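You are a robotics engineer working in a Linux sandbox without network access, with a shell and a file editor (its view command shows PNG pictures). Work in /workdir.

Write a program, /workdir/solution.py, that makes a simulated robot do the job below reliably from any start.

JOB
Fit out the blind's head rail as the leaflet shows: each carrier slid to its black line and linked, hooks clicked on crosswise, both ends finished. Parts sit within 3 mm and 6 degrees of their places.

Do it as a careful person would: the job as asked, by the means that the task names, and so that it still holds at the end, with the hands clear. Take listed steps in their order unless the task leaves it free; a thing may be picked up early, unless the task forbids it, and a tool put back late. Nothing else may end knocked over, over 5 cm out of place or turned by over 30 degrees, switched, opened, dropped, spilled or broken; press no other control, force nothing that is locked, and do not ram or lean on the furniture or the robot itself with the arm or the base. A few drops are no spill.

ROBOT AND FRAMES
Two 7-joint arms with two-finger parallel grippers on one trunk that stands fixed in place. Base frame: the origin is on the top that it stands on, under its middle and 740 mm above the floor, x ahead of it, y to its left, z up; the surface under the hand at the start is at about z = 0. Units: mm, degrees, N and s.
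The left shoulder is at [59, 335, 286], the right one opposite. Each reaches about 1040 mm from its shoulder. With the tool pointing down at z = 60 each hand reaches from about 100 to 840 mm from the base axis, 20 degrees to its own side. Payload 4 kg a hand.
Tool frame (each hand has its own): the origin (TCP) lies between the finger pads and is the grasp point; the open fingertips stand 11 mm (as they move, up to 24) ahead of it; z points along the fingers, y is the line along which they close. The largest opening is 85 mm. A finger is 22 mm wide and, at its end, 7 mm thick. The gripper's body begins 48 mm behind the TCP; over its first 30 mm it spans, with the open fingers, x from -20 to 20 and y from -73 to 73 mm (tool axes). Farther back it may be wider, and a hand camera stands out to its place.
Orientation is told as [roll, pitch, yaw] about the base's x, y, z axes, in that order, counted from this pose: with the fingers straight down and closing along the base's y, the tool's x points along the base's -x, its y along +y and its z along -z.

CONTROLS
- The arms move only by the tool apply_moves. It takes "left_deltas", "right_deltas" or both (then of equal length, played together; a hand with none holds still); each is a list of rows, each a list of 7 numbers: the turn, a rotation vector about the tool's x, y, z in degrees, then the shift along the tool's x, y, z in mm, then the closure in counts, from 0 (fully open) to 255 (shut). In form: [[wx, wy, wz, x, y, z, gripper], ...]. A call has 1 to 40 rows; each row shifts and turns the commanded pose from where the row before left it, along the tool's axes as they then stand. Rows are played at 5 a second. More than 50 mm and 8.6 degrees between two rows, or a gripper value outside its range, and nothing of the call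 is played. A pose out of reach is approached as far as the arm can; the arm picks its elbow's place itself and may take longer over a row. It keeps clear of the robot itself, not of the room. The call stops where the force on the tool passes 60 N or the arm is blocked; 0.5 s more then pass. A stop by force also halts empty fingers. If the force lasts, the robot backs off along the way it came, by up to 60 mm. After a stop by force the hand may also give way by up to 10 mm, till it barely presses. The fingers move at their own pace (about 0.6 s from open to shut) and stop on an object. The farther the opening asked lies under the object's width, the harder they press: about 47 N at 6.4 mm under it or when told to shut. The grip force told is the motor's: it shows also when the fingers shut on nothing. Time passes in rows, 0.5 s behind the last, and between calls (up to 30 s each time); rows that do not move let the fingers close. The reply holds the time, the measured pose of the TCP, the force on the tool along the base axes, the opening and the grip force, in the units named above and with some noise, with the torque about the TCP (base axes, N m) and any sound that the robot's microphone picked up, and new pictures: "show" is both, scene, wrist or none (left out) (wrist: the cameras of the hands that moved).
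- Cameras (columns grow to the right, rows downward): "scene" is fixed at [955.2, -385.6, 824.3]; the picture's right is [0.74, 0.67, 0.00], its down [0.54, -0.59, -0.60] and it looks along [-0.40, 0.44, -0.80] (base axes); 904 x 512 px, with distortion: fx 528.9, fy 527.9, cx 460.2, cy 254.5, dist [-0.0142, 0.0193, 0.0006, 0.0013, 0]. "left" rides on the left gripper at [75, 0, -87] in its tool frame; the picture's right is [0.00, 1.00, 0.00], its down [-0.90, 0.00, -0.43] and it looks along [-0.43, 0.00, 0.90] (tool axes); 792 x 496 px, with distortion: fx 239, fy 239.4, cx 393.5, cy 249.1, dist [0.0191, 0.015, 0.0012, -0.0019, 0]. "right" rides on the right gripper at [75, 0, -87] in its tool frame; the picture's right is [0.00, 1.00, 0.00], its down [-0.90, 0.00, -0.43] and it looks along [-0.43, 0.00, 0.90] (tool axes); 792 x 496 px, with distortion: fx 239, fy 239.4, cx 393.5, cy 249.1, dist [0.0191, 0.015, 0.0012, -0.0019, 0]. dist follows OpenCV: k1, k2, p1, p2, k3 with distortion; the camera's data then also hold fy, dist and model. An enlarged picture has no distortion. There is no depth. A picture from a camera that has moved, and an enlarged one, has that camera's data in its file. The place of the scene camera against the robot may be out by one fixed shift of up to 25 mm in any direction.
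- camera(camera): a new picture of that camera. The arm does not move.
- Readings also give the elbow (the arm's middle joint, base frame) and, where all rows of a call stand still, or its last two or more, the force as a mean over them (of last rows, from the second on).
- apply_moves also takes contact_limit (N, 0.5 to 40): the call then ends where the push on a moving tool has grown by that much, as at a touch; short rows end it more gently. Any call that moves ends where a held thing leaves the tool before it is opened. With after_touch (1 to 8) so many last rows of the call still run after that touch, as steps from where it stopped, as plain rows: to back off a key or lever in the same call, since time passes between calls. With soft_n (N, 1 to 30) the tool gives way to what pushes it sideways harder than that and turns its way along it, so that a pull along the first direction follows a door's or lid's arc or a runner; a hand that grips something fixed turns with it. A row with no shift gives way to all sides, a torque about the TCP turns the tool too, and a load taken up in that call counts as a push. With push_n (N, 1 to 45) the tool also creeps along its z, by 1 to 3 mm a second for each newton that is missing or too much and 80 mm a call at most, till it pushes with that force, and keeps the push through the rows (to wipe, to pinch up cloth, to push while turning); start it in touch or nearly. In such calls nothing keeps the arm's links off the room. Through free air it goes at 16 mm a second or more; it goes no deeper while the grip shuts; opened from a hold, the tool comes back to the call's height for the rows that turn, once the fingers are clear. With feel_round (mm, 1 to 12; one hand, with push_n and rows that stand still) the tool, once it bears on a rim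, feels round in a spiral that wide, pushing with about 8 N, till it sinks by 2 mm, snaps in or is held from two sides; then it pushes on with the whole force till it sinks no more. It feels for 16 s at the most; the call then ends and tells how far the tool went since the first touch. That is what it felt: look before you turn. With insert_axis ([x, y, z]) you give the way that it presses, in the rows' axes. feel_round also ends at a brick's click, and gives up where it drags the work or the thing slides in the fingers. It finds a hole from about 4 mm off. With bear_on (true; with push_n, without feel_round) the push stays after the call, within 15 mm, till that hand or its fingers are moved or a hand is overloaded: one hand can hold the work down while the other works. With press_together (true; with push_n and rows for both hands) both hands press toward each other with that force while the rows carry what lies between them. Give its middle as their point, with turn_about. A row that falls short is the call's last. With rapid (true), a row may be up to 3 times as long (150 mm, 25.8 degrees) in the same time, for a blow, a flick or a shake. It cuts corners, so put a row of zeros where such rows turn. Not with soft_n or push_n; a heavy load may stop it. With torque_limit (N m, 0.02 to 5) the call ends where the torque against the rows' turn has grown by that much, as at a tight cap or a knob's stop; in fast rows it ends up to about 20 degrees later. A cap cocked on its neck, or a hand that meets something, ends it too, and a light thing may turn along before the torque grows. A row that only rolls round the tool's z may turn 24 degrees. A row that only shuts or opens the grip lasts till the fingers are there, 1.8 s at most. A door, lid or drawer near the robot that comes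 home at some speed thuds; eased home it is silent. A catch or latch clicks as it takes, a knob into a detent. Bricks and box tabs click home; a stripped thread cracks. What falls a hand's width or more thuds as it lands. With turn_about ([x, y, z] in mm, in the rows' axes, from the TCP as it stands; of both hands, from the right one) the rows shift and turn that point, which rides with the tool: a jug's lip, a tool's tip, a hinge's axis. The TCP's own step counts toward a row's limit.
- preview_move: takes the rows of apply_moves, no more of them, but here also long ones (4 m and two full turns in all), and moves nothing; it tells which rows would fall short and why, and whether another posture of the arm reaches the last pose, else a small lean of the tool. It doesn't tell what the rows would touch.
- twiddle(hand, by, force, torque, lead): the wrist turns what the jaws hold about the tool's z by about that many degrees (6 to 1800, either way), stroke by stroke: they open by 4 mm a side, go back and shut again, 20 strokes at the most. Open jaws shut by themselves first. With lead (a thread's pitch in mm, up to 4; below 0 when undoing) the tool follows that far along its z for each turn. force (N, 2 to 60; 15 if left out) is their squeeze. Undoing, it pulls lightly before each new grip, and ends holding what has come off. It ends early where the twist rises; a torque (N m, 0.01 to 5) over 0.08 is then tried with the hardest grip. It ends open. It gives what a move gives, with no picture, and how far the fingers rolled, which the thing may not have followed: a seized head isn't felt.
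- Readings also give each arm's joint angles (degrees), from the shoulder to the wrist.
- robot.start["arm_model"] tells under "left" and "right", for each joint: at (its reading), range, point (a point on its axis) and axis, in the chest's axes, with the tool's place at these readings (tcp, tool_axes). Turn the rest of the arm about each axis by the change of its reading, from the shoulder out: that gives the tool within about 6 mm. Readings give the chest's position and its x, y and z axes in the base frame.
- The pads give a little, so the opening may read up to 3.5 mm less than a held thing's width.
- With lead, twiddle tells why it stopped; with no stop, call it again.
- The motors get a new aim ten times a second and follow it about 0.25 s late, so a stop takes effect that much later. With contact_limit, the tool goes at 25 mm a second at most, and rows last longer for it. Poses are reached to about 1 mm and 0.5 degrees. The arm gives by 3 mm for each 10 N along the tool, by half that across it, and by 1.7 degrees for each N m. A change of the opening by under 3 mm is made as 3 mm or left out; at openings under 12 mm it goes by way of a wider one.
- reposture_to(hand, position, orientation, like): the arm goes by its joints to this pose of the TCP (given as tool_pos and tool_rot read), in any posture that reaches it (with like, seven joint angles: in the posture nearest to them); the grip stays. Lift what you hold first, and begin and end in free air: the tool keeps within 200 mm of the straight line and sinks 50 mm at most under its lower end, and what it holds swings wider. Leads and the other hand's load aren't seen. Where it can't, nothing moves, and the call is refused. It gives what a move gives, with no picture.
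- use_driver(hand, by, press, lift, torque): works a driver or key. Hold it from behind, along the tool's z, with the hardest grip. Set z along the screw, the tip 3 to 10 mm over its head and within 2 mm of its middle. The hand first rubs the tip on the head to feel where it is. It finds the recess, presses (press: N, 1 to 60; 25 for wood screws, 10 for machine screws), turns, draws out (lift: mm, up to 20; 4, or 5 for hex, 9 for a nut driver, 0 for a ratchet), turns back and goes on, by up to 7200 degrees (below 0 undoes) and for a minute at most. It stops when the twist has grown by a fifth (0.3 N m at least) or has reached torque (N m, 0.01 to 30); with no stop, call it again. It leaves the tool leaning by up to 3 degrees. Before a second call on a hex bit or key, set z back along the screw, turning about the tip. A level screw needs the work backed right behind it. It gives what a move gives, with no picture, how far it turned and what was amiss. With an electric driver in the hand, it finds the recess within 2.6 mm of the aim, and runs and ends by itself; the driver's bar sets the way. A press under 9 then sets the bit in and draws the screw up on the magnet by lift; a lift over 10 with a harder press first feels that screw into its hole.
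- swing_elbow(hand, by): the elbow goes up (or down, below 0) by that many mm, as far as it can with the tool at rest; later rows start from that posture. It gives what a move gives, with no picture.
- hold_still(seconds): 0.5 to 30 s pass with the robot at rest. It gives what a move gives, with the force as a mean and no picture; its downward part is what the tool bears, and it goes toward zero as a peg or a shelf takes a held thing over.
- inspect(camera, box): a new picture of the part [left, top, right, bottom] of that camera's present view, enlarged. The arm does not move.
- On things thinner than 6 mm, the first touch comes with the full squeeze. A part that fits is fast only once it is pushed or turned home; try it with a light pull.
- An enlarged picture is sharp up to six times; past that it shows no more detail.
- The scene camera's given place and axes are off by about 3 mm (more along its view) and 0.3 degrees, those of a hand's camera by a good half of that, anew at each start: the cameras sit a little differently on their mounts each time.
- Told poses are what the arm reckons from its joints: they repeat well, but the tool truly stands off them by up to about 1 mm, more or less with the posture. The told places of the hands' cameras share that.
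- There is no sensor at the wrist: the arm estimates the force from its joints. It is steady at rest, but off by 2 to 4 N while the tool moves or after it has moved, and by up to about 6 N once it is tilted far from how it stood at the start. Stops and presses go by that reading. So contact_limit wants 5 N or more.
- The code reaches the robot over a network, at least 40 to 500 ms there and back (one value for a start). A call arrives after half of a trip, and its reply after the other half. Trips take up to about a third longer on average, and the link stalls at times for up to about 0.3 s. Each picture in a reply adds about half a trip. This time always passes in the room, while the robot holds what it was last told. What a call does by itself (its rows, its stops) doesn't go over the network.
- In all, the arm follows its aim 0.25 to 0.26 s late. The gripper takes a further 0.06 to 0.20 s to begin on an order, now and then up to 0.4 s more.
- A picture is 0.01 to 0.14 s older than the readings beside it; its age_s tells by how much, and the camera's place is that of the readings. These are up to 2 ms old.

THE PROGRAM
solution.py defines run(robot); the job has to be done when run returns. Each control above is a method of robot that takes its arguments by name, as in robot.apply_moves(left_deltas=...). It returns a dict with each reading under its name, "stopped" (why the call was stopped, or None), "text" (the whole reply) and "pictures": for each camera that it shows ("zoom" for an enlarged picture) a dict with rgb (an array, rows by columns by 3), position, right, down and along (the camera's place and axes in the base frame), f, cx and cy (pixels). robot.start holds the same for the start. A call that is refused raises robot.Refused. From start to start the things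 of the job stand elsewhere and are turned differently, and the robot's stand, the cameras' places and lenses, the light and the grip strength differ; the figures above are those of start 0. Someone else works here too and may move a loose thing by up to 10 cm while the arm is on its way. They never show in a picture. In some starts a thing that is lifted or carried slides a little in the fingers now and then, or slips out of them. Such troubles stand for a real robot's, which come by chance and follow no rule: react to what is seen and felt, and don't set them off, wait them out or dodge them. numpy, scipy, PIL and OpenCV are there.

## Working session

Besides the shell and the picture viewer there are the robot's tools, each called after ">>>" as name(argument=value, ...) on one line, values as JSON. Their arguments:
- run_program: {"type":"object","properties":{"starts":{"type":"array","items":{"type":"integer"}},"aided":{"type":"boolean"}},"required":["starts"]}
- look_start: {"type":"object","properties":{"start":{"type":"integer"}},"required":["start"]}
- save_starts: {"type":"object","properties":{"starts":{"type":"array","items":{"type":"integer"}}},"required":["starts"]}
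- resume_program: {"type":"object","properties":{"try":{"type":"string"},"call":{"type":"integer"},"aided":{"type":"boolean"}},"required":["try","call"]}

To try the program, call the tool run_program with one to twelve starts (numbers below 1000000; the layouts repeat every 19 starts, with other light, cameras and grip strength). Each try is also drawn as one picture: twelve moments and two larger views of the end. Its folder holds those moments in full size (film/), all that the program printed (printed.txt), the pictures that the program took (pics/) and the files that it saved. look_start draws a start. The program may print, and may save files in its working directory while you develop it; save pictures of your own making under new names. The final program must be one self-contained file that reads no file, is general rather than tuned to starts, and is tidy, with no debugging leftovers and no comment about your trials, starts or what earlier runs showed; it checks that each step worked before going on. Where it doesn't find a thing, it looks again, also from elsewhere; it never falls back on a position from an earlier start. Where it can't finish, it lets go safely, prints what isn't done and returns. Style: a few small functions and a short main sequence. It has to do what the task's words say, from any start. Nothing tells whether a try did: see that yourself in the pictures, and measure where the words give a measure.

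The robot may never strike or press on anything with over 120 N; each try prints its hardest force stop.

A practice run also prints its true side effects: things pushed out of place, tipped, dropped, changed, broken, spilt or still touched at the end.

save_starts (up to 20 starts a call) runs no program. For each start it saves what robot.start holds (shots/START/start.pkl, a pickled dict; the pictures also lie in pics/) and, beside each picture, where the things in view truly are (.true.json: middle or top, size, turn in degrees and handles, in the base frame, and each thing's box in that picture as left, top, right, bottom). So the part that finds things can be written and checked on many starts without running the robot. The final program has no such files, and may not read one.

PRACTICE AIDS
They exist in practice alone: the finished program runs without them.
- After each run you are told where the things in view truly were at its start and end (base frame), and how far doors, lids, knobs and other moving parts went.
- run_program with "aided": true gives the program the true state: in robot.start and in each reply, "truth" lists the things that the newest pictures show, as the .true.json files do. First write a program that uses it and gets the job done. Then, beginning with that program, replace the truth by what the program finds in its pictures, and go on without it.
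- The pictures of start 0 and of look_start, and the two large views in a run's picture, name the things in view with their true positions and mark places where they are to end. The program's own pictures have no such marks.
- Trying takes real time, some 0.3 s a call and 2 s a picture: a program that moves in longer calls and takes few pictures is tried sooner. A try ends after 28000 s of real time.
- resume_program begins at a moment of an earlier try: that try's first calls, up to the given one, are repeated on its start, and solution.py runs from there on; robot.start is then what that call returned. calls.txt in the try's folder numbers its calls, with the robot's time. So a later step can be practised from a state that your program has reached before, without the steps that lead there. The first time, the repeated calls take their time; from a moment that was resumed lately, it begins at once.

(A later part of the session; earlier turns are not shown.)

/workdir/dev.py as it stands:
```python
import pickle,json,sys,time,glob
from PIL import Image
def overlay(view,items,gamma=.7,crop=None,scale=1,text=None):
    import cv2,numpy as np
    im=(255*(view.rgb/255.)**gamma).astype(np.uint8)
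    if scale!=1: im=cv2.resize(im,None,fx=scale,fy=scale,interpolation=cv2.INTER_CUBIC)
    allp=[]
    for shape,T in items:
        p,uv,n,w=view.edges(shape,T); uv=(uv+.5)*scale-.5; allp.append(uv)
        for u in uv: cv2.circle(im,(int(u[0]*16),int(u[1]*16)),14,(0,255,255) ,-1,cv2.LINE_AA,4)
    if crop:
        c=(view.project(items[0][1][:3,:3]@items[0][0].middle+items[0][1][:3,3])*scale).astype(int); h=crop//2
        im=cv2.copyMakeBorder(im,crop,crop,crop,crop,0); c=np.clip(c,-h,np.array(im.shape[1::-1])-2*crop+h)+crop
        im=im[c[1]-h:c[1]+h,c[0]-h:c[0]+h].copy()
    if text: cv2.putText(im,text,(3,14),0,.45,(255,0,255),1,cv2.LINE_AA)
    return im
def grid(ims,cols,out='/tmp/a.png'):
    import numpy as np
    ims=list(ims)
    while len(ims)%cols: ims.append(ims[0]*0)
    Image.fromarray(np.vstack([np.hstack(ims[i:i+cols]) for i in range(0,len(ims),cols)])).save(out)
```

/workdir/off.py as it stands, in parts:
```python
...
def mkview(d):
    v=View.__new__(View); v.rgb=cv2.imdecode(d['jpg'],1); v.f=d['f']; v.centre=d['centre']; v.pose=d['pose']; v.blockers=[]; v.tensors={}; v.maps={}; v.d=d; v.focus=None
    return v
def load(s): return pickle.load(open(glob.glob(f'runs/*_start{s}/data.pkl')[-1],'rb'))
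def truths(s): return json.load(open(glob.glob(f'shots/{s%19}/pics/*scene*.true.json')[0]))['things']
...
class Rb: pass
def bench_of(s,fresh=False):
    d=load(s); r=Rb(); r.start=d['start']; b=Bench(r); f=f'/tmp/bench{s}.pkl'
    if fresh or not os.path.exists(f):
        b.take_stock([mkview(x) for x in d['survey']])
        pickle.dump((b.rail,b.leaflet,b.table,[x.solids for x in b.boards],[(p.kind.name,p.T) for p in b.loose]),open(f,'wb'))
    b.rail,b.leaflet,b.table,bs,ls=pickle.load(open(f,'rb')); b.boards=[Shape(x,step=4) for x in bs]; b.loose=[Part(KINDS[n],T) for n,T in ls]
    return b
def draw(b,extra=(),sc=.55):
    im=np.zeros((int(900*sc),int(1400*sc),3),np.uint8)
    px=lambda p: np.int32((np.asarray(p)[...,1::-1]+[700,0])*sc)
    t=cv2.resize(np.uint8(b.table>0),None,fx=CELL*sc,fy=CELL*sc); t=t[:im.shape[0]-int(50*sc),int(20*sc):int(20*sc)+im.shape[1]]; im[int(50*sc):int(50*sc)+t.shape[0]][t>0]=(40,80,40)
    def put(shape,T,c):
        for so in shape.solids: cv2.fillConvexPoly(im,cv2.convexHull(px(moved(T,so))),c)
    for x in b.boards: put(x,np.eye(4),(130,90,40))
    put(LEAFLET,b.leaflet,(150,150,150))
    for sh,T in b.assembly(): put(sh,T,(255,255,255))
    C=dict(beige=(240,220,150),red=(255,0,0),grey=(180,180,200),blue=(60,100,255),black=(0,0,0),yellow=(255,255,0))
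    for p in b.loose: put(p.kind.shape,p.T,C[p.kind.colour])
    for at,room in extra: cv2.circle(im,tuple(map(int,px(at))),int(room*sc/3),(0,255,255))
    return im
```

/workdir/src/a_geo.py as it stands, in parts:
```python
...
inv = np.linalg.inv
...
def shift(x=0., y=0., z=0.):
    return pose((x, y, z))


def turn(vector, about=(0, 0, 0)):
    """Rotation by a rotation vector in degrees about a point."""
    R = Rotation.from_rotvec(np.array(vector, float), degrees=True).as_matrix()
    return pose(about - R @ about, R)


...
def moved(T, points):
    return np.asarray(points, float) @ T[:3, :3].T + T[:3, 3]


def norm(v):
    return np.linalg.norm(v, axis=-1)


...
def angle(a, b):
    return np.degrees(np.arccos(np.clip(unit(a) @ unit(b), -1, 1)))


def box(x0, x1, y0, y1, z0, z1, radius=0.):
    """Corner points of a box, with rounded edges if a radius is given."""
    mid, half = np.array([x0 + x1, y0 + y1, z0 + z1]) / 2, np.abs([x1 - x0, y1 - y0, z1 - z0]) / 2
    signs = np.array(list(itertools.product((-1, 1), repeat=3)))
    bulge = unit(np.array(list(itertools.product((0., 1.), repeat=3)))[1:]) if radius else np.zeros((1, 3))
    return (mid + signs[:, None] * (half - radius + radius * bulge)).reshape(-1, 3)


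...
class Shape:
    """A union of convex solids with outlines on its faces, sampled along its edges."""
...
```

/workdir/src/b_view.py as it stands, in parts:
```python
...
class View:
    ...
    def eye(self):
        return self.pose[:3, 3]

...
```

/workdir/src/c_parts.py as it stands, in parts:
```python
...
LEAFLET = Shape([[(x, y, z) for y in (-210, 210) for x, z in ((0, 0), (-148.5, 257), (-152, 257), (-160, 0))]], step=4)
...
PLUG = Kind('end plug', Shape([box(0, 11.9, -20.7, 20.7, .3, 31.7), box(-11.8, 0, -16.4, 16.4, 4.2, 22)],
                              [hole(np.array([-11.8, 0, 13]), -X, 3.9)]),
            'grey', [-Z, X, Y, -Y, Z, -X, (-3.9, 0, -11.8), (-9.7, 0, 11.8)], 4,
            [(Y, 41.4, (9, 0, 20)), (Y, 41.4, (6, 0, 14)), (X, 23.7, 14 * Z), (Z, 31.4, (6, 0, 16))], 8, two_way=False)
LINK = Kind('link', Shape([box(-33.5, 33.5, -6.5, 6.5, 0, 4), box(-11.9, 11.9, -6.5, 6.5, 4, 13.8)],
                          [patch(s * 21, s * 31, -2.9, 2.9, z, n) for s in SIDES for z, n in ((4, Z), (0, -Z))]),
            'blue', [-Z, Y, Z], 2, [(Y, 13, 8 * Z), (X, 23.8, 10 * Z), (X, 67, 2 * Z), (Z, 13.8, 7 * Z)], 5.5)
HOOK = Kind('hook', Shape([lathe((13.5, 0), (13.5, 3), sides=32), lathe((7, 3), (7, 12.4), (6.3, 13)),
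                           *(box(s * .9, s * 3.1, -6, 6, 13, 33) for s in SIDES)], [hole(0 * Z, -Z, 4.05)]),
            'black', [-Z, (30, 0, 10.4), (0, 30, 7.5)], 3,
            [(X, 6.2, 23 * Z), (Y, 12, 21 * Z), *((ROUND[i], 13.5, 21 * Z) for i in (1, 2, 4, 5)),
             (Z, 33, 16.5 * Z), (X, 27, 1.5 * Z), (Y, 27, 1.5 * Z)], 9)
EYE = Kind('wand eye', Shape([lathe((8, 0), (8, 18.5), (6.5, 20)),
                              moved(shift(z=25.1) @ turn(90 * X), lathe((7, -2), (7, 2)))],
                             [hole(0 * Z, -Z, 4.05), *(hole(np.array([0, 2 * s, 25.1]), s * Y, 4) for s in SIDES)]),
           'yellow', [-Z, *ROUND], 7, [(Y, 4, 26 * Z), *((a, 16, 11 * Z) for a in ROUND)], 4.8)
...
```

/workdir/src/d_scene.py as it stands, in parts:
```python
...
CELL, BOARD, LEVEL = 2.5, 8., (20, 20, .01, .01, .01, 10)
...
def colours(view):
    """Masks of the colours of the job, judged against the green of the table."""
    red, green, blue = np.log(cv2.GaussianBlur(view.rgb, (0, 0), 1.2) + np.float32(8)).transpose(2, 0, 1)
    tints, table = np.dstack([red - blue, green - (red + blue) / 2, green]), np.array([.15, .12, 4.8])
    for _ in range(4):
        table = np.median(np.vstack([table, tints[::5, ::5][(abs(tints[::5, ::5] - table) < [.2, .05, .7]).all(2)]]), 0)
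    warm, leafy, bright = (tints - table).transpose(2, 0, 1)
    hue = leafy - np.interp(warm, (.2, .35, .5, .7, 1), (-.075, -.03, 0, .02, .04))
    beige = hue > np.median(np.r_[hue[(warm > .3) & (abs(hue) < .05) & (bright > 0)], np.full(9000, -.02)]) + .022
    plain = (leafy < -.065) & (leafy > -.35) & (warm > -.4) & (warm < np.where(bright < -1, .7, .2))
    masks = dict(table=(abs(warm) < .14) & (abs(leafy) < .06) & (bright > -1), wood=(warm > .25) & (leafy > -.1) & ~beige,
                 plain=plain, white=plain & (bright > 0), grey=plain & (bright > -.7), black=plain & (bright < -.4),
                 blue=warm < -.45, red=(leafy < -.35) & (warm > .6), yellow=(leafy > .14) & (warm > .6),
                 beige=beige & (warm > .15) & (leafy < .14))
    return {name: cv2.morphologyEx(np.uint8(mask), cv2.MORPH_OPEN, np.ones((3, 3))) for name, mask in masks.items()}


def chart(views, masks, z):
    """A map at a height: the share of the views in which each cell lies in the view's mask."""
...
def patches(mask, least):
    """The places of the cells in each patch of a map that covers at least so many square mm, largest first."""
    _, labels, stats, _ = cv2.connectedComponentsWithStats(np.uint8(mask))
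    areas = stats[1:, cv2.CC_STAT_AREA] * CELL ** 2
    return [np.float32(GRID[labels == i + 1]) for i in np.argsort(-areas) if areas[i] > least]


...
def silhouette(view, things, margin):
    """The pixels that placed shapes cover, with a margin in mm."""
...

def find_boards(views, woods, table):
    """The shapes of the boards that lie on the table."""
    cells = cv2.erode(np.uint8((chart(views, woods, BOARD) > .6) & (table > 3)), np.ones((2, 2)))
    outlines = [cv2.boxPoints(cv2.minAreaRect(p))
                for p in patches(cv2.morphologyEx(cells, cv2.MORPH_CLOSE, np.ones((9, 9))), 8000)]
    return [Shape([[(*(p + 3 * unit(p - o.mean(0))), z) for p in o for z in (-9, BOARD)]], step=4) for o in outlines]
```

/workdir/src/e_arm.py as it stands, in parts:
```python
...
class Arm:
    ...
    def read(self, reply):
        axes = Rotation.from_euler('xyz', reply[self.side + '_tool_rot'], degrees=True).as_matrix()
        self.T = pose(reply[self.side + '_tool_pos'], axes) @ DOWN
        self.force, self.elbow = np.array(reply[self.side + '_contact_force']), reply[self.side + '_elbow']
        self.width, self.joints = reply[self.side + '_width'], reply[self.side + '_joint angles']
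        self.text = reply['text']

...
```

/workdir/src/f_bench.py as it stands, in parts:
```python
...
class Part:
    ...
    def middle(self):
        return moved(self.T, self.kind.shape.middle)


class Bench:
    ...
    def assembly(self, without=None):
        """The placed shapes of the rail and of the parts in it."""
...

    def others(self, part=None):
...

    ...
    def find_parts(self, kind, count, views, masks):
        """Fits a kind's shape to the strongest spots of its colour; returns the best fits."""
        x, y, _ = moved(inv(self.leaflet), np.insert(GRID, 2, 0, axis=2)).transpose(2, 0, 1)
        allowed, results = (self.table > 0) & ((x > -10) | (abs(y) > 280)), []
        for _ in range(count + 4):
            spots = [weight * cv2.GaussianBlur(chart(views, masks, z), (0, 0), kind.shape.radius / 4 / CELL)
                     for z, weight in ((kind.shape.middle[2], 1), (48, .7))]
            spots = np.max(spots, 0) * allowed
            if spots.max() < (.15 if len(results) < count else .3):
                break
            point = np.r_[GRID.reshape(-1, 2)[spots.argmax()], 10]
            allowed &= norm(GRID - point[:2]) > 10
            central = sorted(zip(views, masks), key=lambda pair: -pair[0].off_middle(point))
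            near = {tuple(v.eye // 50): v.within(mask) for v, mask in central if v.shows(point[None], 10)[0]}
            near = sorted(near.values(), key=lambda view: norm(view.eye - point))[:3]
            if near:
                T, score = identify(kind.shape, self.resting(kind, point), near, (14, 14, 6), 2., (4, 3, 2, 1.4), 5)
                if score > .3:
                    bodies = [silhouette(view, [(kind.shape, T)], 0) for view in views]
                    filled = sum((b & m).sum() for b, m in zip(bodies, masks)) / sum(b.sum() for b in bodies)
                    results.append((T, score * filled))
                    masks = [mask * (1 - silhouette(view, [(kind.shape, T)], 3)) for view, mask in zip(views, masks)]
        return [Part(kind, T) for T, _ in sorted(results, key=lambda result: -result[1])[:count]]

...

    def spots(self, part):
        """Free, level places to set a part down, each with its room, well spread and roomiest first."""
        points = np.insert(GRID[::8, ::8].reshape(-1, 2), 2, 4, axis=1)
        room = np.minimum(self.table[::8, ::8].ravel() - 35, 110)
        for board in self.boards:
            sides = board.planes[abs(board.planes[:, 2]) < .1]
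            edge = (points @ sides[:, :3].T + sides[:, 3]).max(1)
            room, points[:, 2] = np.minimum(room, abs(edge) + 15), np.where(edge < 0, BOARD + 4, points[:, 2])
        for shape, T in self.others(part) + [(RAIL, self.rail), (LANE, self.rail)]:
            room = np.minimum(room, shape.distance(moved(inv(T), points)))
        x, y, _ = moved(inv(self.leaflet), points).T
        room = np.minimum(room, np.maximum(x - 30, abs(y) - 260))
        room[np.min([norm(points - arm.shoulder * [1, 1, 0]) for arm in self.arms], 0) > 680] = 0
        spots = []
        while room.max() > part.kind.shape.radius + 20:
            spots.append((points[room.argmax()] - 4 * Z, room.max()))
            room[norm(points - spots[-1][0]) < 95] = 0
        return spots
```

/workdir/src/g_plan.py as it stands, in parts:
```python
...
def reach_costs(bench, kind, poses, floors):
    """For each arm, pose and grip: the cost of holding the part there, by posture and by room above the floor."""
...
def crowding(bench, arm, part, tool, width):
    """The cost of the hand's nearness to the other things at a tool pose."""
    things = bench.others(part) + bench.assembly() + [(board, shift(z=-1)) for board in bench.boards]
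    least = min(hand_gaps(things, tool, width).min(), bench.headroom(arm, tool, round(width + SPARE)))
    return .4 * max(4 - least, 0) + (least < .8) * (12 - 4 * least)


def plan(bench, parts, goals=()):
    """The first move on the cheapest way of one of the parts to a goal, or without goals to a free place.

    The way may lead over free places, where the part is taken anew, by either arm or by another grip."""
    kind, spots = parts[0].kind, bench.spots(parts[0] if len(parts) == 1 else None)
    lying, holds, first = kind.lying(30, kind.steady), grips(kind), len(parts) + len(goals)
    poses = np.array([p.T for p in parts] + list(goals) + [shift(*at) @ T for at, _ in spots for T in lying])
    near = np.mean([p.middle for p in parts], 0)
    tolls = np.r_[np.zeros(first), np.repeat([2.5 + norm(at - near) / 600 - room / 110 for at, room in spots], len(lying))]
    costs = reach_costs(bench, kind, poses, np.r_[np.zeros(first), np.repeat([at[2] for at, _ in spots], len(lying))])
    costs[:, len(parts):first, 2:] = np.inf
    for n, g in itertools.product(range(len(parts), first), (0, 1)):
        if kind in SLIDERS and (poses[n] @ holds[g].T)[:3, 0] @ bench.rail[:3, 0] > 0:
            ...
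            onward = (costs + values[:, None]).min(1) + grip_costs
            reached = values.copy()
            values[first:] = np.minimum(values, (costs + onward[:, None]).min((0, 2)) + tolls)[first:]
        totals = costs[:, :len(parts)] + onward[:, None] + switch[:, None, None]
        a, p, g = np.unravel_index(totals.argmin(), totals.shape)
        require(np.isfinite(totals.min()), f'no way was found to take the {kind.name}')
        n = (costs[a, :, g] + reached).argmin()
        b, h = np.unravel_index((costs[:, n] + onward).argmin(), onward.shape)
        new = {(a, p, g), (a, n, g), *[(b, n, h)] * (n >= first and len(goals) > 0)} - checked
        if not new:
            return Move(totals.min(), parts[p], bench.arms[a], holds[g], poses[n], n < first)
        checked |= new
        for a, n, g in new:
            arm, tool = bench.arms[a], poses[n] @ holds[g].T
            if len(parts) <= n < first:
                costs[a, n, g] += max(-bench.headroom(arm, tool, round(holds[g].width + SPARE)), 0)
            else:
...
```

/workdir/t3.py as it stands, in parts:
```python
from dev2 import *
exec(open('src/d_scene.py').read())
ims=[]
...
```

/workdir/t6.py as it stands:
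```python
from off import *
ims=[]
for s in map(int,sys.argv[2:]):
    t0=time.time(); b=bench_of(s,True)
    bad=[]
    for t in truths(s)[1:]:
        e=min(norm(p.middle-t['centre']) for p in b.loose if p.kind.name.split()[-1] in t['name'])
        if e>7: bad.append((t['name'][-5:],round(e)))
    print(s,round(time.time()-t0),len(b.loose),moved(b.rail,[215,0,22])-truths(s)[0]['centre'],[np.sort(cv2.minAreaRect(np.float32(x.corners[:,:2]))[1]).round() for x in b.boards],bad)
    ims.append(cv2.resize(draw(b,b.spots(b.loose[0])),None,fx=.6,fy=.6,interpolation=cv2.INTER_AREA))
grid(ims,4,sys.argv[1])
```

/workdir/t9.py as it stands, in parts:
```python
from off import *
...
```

```bash
cd /workdir; python3 - <<'E'
p='src/f_bench.py'; s=open(p).read()
s=s.replace("def spots(self, part):","def spots(self, kind, part=None):").replace("room.max() > part.kind.shape.radius + 20","room.max() > kind.shape.radius + 20")
open(p,'w').write(s)
p='src/g_plan.py'; s=open(p).read()
s=s.replace("kind, spots = parts[0].kind, bench.spots(parts[0] if len(parts) == 1 else None)","kind = parts[0].kind\n    spots = bench.spots(kind, parts[0] if len(parts) == 1 else None)")
open(p,'w').write(s)
E
sed -i 's/b.spots(b.loose\[0\])/b.spots(CARRIER)/' t6.py
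(python3 t9.py 57 58 59 60 61 62 63 64 65 66 > /tmp/o1.txt 2>&1 &  python3 t9.py 67 68 69 70 71 72 73 74 75 > /tmp/o2.txt 2>&1; wait); cat /tmp/o1.txt /tmp/o2.txt
```

```text
Traceback (most recent call last):
  File "/workdir/t9.py", line 11, in <module>
    try: m=plan(b,parts,goals_of(b,step))
           ~~~~^^^^^^^^^^^^^^^^^^^^^^^^^^
  File "<string>", line 838, in plan
TypeError: can't multiply sequence by non-int of type 'numpy.bool'
Traceback (most recent call last):
  File "/workdir/t9.py", line 11, in <module>
    try: m=plan(b,parts,goals_of(b,step))
           ~~~~^^^^^^^^^^^^^^^^^^^^^^^^^^
  File "<string>", line 838, in plan
TypeError: can't multiply sequence by non-int of type 'numpy.bool'
```

```bash
cd /workdir; sed -i 's/\*\[(b, n, h)\] \* (n >= first and len(goals) > 0)/*[(b, n, h)] * bool(n >= first and len(goals))/' src/g_plan.py
(python3 t9.py 57 58 59 60 61 62 63 64 65 66 > /tmp/o1.txt 2>&1 &  python3 t9.py 67 68 69 70 71 72 73 74 75 > /tmp/o2.txt 2>&1; wait); cat /tmp/o1.txt /tmp/o2.txt
```

```text
0 12 27 caL1 caL1 caL1 caL1 caL2 stL7/t14>stL1 plL3/t32>plL1 liR1 liR1 liR1 liR1/t10 hoR0 hoR8/t11>hoL6/t64>hoR1 hoR7/t31>hoR0 hoR8>hoL6/t64>hoL0 hoL9/t19>hoR5/t64>hoR0 eyL6/t46>eyL1 
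Traceback (most recent call last):
  File "/workdir/t9.py", line 11, in <module>
    try: m=plan(b,parts,goals_of(b,step))
           ~~~~^^^^^^^^^^^^^^^^^^^^^^^^^^
  File "<string>", line 847, in plan
  File "<string>", line 800, in crowding
  File "<string>", line 794, in hand_gaps
  File "<string>", line 794, in <genexpr>
  File "<string>", line 144, in gap
ValueError: zero-size array to reduction operation minimum which has no identity
10 21 30 caL2 caL2 caL3 caL4/t24>caL2 caL5/t12>caL2 stL2 plL9/t29>plL6/t45>plL2 liL1 liR2 liR1 liL6/t21>liR1 hoR0 hoR0 hoR8/t22>hoL6/t64>hoR1 hoR9/t17>hoR5/t64>hoR0 hoR9/t15>hoL5/t64>hoR1 eyL10/t10>eyL5/t60>eyL0 
11 10 31 caR3/t15 caR2 caR5/t15>caR2 caL5/t15>caR3 caR5/t26>caR2 stL5>stR3 plR5/t19>plR3 liR0 liR0 liR1 FAIL no way was found to take the linkhoL6/t64>hoL1 hoL6/t65>hoL1 hoL9/t17>hoL5/t64>hoL0 hoR9/t11>hoL6/t64>hoL0 hoR9/t19>hoR5/t64>hoR1 eyL7/t14>eyL0 
12 12 26 caR2 caR1 caR1 caR2 caR2 stR1 FAIL no way was found to take the end plugliL1 liL1 liR1 liR0 hoR6/t35>hoL1 hoR8/t43>hoR1 hoR8>hoL6/t64>hoL0 hoR9/t11>hoL6/t64>hoL1 hoL30/t21!21>hoL4/t64>hoR1 eyL6/t16>eyL0 
13 8 28 caL2 caL2 caL2 caL3 caL4/t9>caL2 stL2 plL2/t17 liL0 liR1 liR0 liR0 hoL8/t34>hoL0 hoL8/t7>hoL5/t64>hoR1 hoR8/t28>hoL6/t64>hoL0 hoL8/t11>hoR6/t64>hoR0 hoR8/t22>hoR5/t64>hoR0 eyL5/t33>eyL0 
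14 12 29 caL2 caL2 caL2 caL2 caL4>caL2 stL8/t14>stL2 plR3/t25 liR0 liR1 liR1 liR3/t5 hoR7/t33>hoL1 hoL9/t11>hoR6/t64>hoR0 hoR8/t20>hoL6/t64>hoL0 hoL9/t13>hoR6/t64>hoR0 hoR33/t29!27>hoR0 eyL10/t9>eyL5/t60>eyL0 
15 10 31 caR2 caR1 caR1 caL3 caL3 stR6/t45>stR1 plL4/t13>plR2 liR3>liL1 liR3 liR2 liR4/t31>liR0 hoL5/t43>hoL0 hoR6/t44>hoL1 hoL9/t8>hoR6/t64>hoR0 hoR9/t27>hoR5/t64>hoR0 hoR9/t26>hoR5/t64>hoR0 eyR9/t18>eyR5/t45>eyL1 
16 7 29 caL1 caL1 caR2/t15 caR1/t8 caR4/t26>caR1 stL2 plL7/t46>plL4/t45>plL2 liR2 liR1 liR0 liR3/t8>liR0 hoR6/t65>hoL1 hoL9/t11>hoL5/t64>hoL0 hoR9/t18>hoR5/t64>hoR0 hoR8/t19>hoR5/t64>hoR0 hoR51/t29!45>hoR0 FAIL no way was found to take the wand eye
17 14 35 caL2 caL2 caL2 caR3/t20 caR3>caR1 stR1 plL5/t49>plR2 liR3>liL1 liL4/t19>liL0 liL4/t31>liL0 liL4/t31>liR1 hoR9/t16>hoR6/t64>hoL2 hoR9/t20>hoR6/t64>hoL1 hoR10/t25>hoR6/t64>hoL1 hoL11/t26>hoR6/t64>hoR0 hoR51/t28!41>hoR5/t64>hoR0 eyR11/t13>eyL9/t45>eyR4 
18 11 30 caR2 caR1 caR3/t16>caR1 caR3/t17>caR1 caR4/t13>caR1 stL4>stR2 plR4/t39>plR1 liL1 liR1 liR1 FAIL no way was found to take the linkhoL1 hoL5/t43>hoL0 hoR6/t42>hoR0 hoR8/t34>hoL6/t64>hoR1 hoR9/t34>hoR5/t64>hoR0 eyL10/t35>eyL5/t45>eyL0 
```

```bash
cd /workdir; python3 - <<'E'
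p='src/d_scene.py'; s=open(p).read()
a=s.index('def find_boards')
s=s[:a]+'''def find_boards(views, woods, table):
    """The placed shapes of the boards that lie on the table."""
    cells = cv2.erode(np.uint8((chart(views, woods, BOARD) > .6) & (table > 3)), np.ones((2, 2)))
    outlines = map(cv2.minAreaRect, patches(cv2.morphologyEx(cells, cv2.MORPH_CLOSE, np.ones((9, 9))), 8000))
    return [(Shape([box(-a / 2 - 2, a / 2 + 2, -b / 2 - 2, b / 2 + 2, -9, BOARD)], step=4), shift(*at) @ turn(yaw * Z))
            for at, (a, b), yaw in outlines]
'''
open(p,'w').write(s)
p='src/f_bench.py'; s=open(p).read()
s=s.replace('''        for board in self.boards:
            sides = board.planes[abs(board.planes[:, 2]) < .1]
            edge = (points @ sides[:, :3].T + sides[:, 3]).max(1)
''','''        for shape, T in self.boards:
            edge = (abs(moved(inv(T), points)) - shape.corners.max(0))[:, :2].max(1)
''')
open(p,'w').write(s)
p='src/g_plan.py'; s=open(p).read()
s=s.replace("[(board, shift(z=-1)) for board in bench.boards]","[(shape, shift(z=-1) @ T) for shape, T in bench.boards]")
open(p,'w').write(s)
p='off.py'; s=open(p).read()
s=s.replace("[x.solids for x in b.boards]","[(x.solids,T) for x,T in b.boards]").replace("[Shape(x,step=4) for x in bs]","[(Shape(x,step=4),T) for x,T in bs]").replace("for x in b.boards: put(x,np.eye(4),","for x,T in b.boards: put(x,T,")
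open(p,'w').write(s)
E
sed -i 's/\[np.sort(cv2.minAreaRect(np.float32(x.corners\[:,:2\]))\[1\]).round() for x in b.boards\]/[(x.corners.max(0)[:2]*2).round() for x,T in b.boards]/' t6.py
(python3 t6.py /tmp/a.png 57 58 59 60 61 62 63 64 65 66 > /tmp/o1.txt &  python3 t6.py /tmp/b.png 67 68 69 70 71 72 73 74 75 > /tmp/o2.txt; wait); cat /tmp/o1.txt /tmp/o2.txt
(python3 t9.py 58 59 60 61 62 63 64 65 66 > /tmp/o1.txt 2>&1 &  python3 - > /tmp/o2.txt 2>&1 <<'E'
from off import *
for s,k in ((68,LINK),(69,PLUG),(73,EYE),(75,LINK)):
    b=bench_of(s)
    for p in b.loose:
        if p.kind is k:
            t=min(truths(s),key=lambda t:norm(p.middle-t['centre']))
            print(s,p.middle,round(angle(p.T[:3,2],Z)),t['centre'],t['tilt'],t['yaw'],np.isfinite(reach_costs(b,k,p.T[None],np.zeros(1))).sum((1,2)))
E
wait); cat /tmp/o1.txt /tmp/o2.txt
```

```text
57 15 17 [ 0.34  0.48 -0.02] [array([292., 172.]), array([173., 290.])] []
58 15 17 [-0.85 -1.82  0.  ] [array([292., 174.]), array([291., 174.])] []
59 17 17 [-1.09 -0.05 -0.01] [array([289., 169.]), array([289., 172.])] []
60 19 17 [ 1.5   0.72 -0.  ] [array([294., 174.]), array([179., 294.])] [(' plug', 11), (' hook', 8)]
61 19 17 [-0.58 -0.95  0.  ] [array([290., 172.]), array([289., 171.])] []
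62 15 17 [-0.77 -0.57  0.  ] [array([174., 291.]), array([306., 174.])] []
63 15 17 [-0.09  1.13  0.  ] [array([293., 174.]), array([171., 289.])] [(' link', 10)]
64 13 17 [-2.09 -0.84  0.01] [array([289., 172.]), array([292., 183.])] [(' plug', 660)]
65 17 17 [-0.41 -0.55 -0.02] [array([171., 291.]), array([292., 174.])] []
66 15 17 [-0.49  0.14  0.  ] [array([289., 174.]), array([289., 172.])] []
67 15 17 [-0.48 -0.07  0.01] [array([292., 172.]), array([174., 289.])] [(' plug', 8)]
68 16 17 [-1.74 -0.78 -0.03] [array([289., 169.]), array([302., 174.])] [(' link', 10)]
69 19 17 [-0.18 -3.02  0.01] [array([292., 174.]), array([173., 302.])] [(' plug', 17)]
70 15 17 [-0.   -1.24  0.  ] [array([289., 172.]), array([292., 172.])] []
71 16 17 [ 0.14 -0.32 -0.  ] [array([289., 169.]), array([289., 172.])] []
72 15 17 [-0.77  0.19  0.  ] [array([291., 173.]), array([292., 174.])] [(' hook', 17)]
73 15 17 [-0.04 -0.82 -0.01] [array([175., 295.]), array([289., 169.])] []
74 15 17 [-0.46 -0.28  0.  ] [array([174., 289.]), array([295., 174.])] [(' hook', 10)]
75 14 17 [-0.05 -0.4   0.  ] [array([292., 172.]), array([174., 292.])] [(' link', 8)]
1 24 33 caL2 caL2 caL2 caR3/t12 caR5/t27>caL3 stL2 plL4>plR3 liR3>liR0 liR4/t13>liR0 liR4>liR0 FAIL no way was found to take the linkhoR9/t18>hoR5/t64>hoL1 hoL9/t9>hoR6/t64>hoL1 hoL9/t24>hoL5/t64>hoL0 hoL10/t16>hoR6/t64>hoR0 hoR23/t11!14>hoR5/t64>hoR0 eyL6/t17>eyL0 
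2 6 25 caL1 caL1 caL1 caL1 caR3/t15 stL2 plL1 liR1 liR0 liR0 liR1 hoR0 hoR5/t63>hoR0 hoR8/t5>hoL6/t64>hoL1 hoL8/t23>hoR6/t64>hoR0 hoR8/t15>hoR4/t64>hoR0 eyL6/t14>eyL0 
3 10 30 caL4 caL4/t14 caL5 caL6 caL7/t14>caL4 stL10/t13>stL4 plL10/t11>plL8 liL0 liR1 liR3>liR0 FAIL no way was found to take the linkhoL7/t63>hoL0 hoL9/t25>hoL5/t64>hoL0 hoR9/t5>hoR5/t64>hoR0 hoR9/t30>hoR5/t64>hoR0 hoR9/t34>hoR0 eyR6/t63>eyL1 
4 9 29 caR2 caR2 caR3 caR4/t16>caR1 caR4/t20>caR1 FAIL no way was found to take the end stopplR5/t32>plR2 liR1 liR1 liR1 liR1 hoL1 hoL8/t12>hoR6/t59>hoR0 hoR8/t12>hoR5/t64>hoR0 hoR9/t28>hoR5/t64>hoR0 hoR9/t19>hoL5/t64>hoR1 eyL6/t14>eyL0 
5 19 31 caR2/t18 caR1 caR1 caR4/t15>caR1 caL4/t17 stL9>stL6/t30>stR2 plR4/t30>plR1 liL1 liR1 liR0 liR3/t30>liR1 hoR3 hoR9/t18>hoR5/t64>hoR1 hoR9/t32>hoL5/t64>hoL0 hoL24/t15!15>hoR6/t64>hoR0 hoL30/t39!22>hoR1 eyR9/t20>eyR5/t45>eyL1 
6 6 27 caL5/t23 caL5 caL5 caL5/t19 caL7/t18>caL5 stL5 plL8>plL6 liL1 liR1 liR0 FAIL no way was found to take the linkhoR0 hoR6/t64>hoR0 hoR8/t19>hoL6/t64>hoR1 hoR8/t20>hoL6/t64>hoR1 hoR9/t29>hoL6/t64>hoR1 eyL4/t45>eyL0 
7 11 28 caL1 caL1/t10 caL1 caL1 caL1 stL1 plR5/t40>plL1 liL1 liL1 liL1 liL4/t10>liL0 hoL0 hoL6/t35>hoL0 hoL9>hoL5/t64>hoL0 hoL8/t13>hoL5/t64>hoL0 hoL8/t22>hoL5/t64>hoL0 eyR10/t17>eyL6/t45>eyL0 
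8 7 26 caL2 caL2 caL2 caL3 caL3 stL5>stL2 FAIL no way was found to take the end plugliL0 liL1 liL1 liL2 hoR5/t39>hoR0 hoR6/t65>hoR0 hoR8/t18>hoR5/t64>hoR0 hoR8/t13>hoR5/t64>hoR0 hoR9/t22>hoR6/t64>hoL2 eyL0 
9 10 27 caR6/t12 caR5 caR5 caR7/t18 caR8/t16>caR5 stL13/t12>stR6 plR9/t17>plR6 liR0 liR1 liR2 liR4/t28>liL1 hoR2 hoR6/t65>hoR0 hoR8/t66>hoL1 hoL9/t14>hoR6/t64>hoL1 hoR19/t29!12>hoL1 eyL5/t59>eyR1 
68 [ 586.68 -247.63    5.28] 179 [588.0, -247.0, 15.0] 0 -90.0 [19 40]
68 [636.18 -37.09  14.2 ] 0 [638.0, -36.0, 15.0] 0 -154.0 [145 140]
68 [ 613.43 -130.95   14.31] 1 [615.0, -130.0, 15.0] 0 -180.0 [117 162]
68 [ 613.43 -190.72   14.66] 1 [615.0, -190.0, 15.0] 0 -180.0 [113 172]
69 [542.24 348.6   -4.56] 91 [544.0, 350.0, 12.0] 90 96.0 [0 0]
73 [687.27 248.05   4.9 ] 89 [656.0, 180.0, 24.0] 0 163.0 [0 0]
75 [ 543.9  -275.2    15.64] 0 [543.0, -275.0, 15.0] 0 178.0 [101 189]
75 [536.56 -99.89  14.97] 1 [536.0, -99.0, 15.0] 0 -92.0 [185 215]
75 [ 484.99 -333.36   14.72] 0 [484.0, -333.0, 15.0] 0 -114.0 [ 82 183]
75 [ 552.57 -340.79   22.19] 154 [550.0, -344.0, 15.0] 0 158.0 [ 96 128]
```

```bash
cd /workdir; cat > t8.py <<'E'
from off import *
s=64
b=bench_of(s); vs=[mkview(x) for x in load(s)['survey']]
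print([(p.kind.name,p.middle.round()) for p in b.loose if p.kind in (PLUG,HOOK)])
ims=[]
for v in vs:
    m=colours(v); im=overlay(v,[(p.kind.shape,p.T) for p in b.loose if p.kind is PLUG]); im[m['grey']>0,0]=255; ims.append(cv2.resize(im,(475,298),interpolation=cv2.INTER_AREA))
grid(ims,3)
E
python3 t8.py
```

```text
[('end plug', array([ 340., -408.,   17.])), ('hook', array([ 244., -222.,   27.])), ('hook', array([ 257., -139.,   13.])), ('hook', array([ 225., -169.,   11.])), ('hook', array([348., -59.,  15.])), ('hook', array([ 369., -124.,   17.]))]
```

View /tmp/a.png

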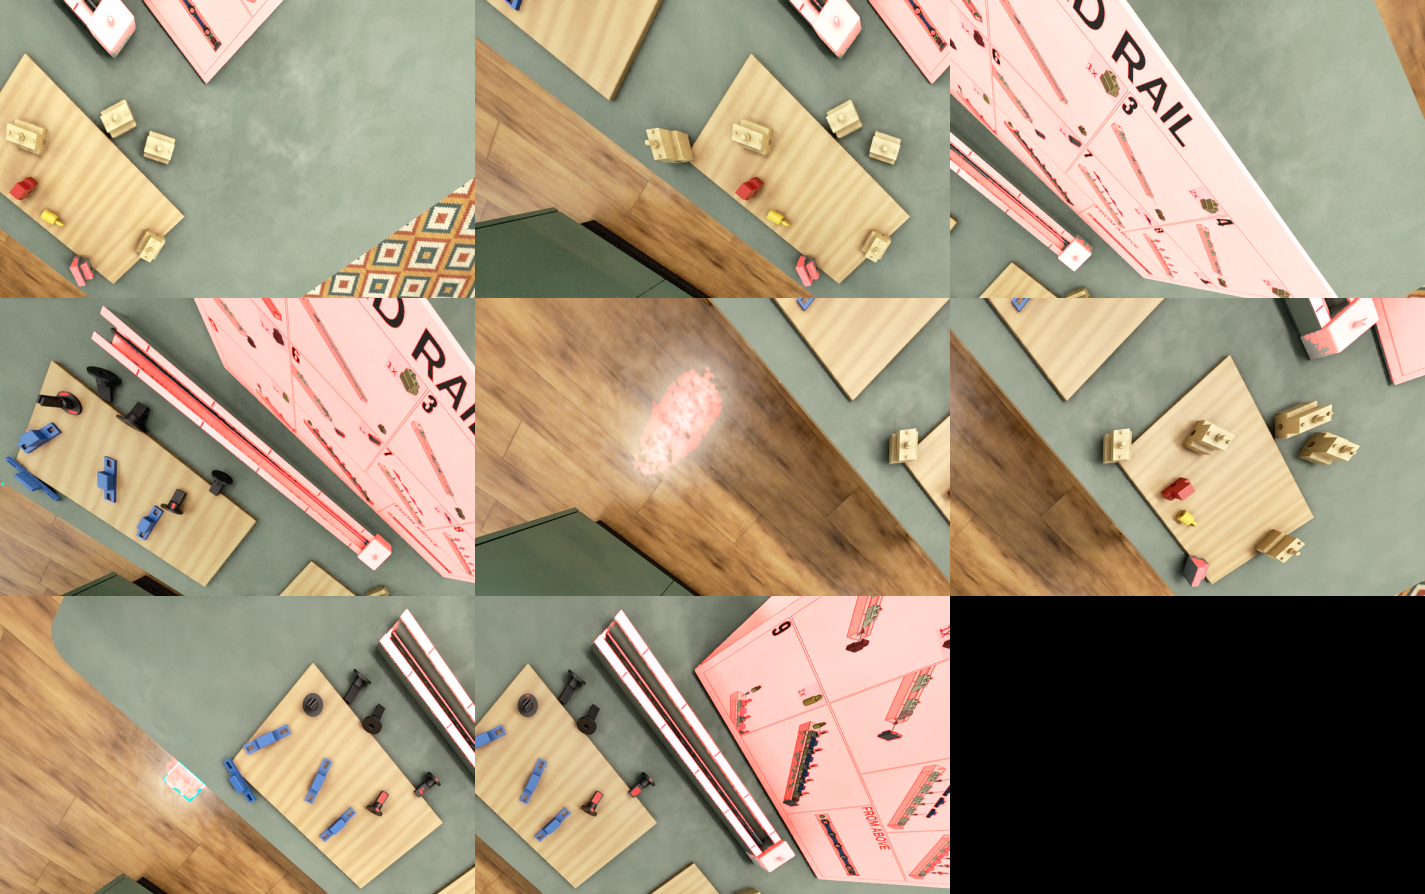

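```bash
cd /workdir; sed -i 's/grey=plain & (bright > -.7)/grey=plain \& (abs(bright + .2) < .5)/' src/d_scene.py; sed -i 's/allowed, results = (self.table > 0)/allowed, results = (self.table > 5)/' src/f_bench.py
cat > t8.py <<'E'
from off import *
for s in map(int,sys.argv[1:]):
    b=bench_of(s); vs=[mkview(x) for x in load(s)['survey']]
    for v in vs: v.blockers=[(LEAFLET,b.leaflet)]
    b.loose=[p for p in b.loose if p.kind not in (PLUG,HOOK)]
    known=b.assembly()+b.others()+[(LEAFLET,b.leaflet)]
    r=b.find_parts(PLUG,1,vs,[colours(v)['grey']*(1-silhouette(v,known,3)) for v in vs])
    t=[t for t in truths(s) if 'plug' in t['name']][0]
    print(s,[round(norm(p.middle-t['centre'])) for p in r],end='; ')
E
(python3 t8.py 57 58 59 60 61 62 63 64 65 66 > /tmp/o1.txt 2>&1 &  python3 t8.py 67 68 69 70 71 72 73 74 75 > /tmp/o2.txt 2>&1; wait); cat /tmp/o1.txt /tmp/o2.txt
```

```text
57 [1]; 58 [4]; 59 [6]; 60 [11]; 61 [4]; 62 [3]; 63 [2]; 64 [1]; 65 [3]; 66 [2]; 67 [8]; 68 [2]; 69 [17]; 70 [3]; 71 [2]; 72 [1]; 73 [4]; 74 [4]; 75 [3]; 
```

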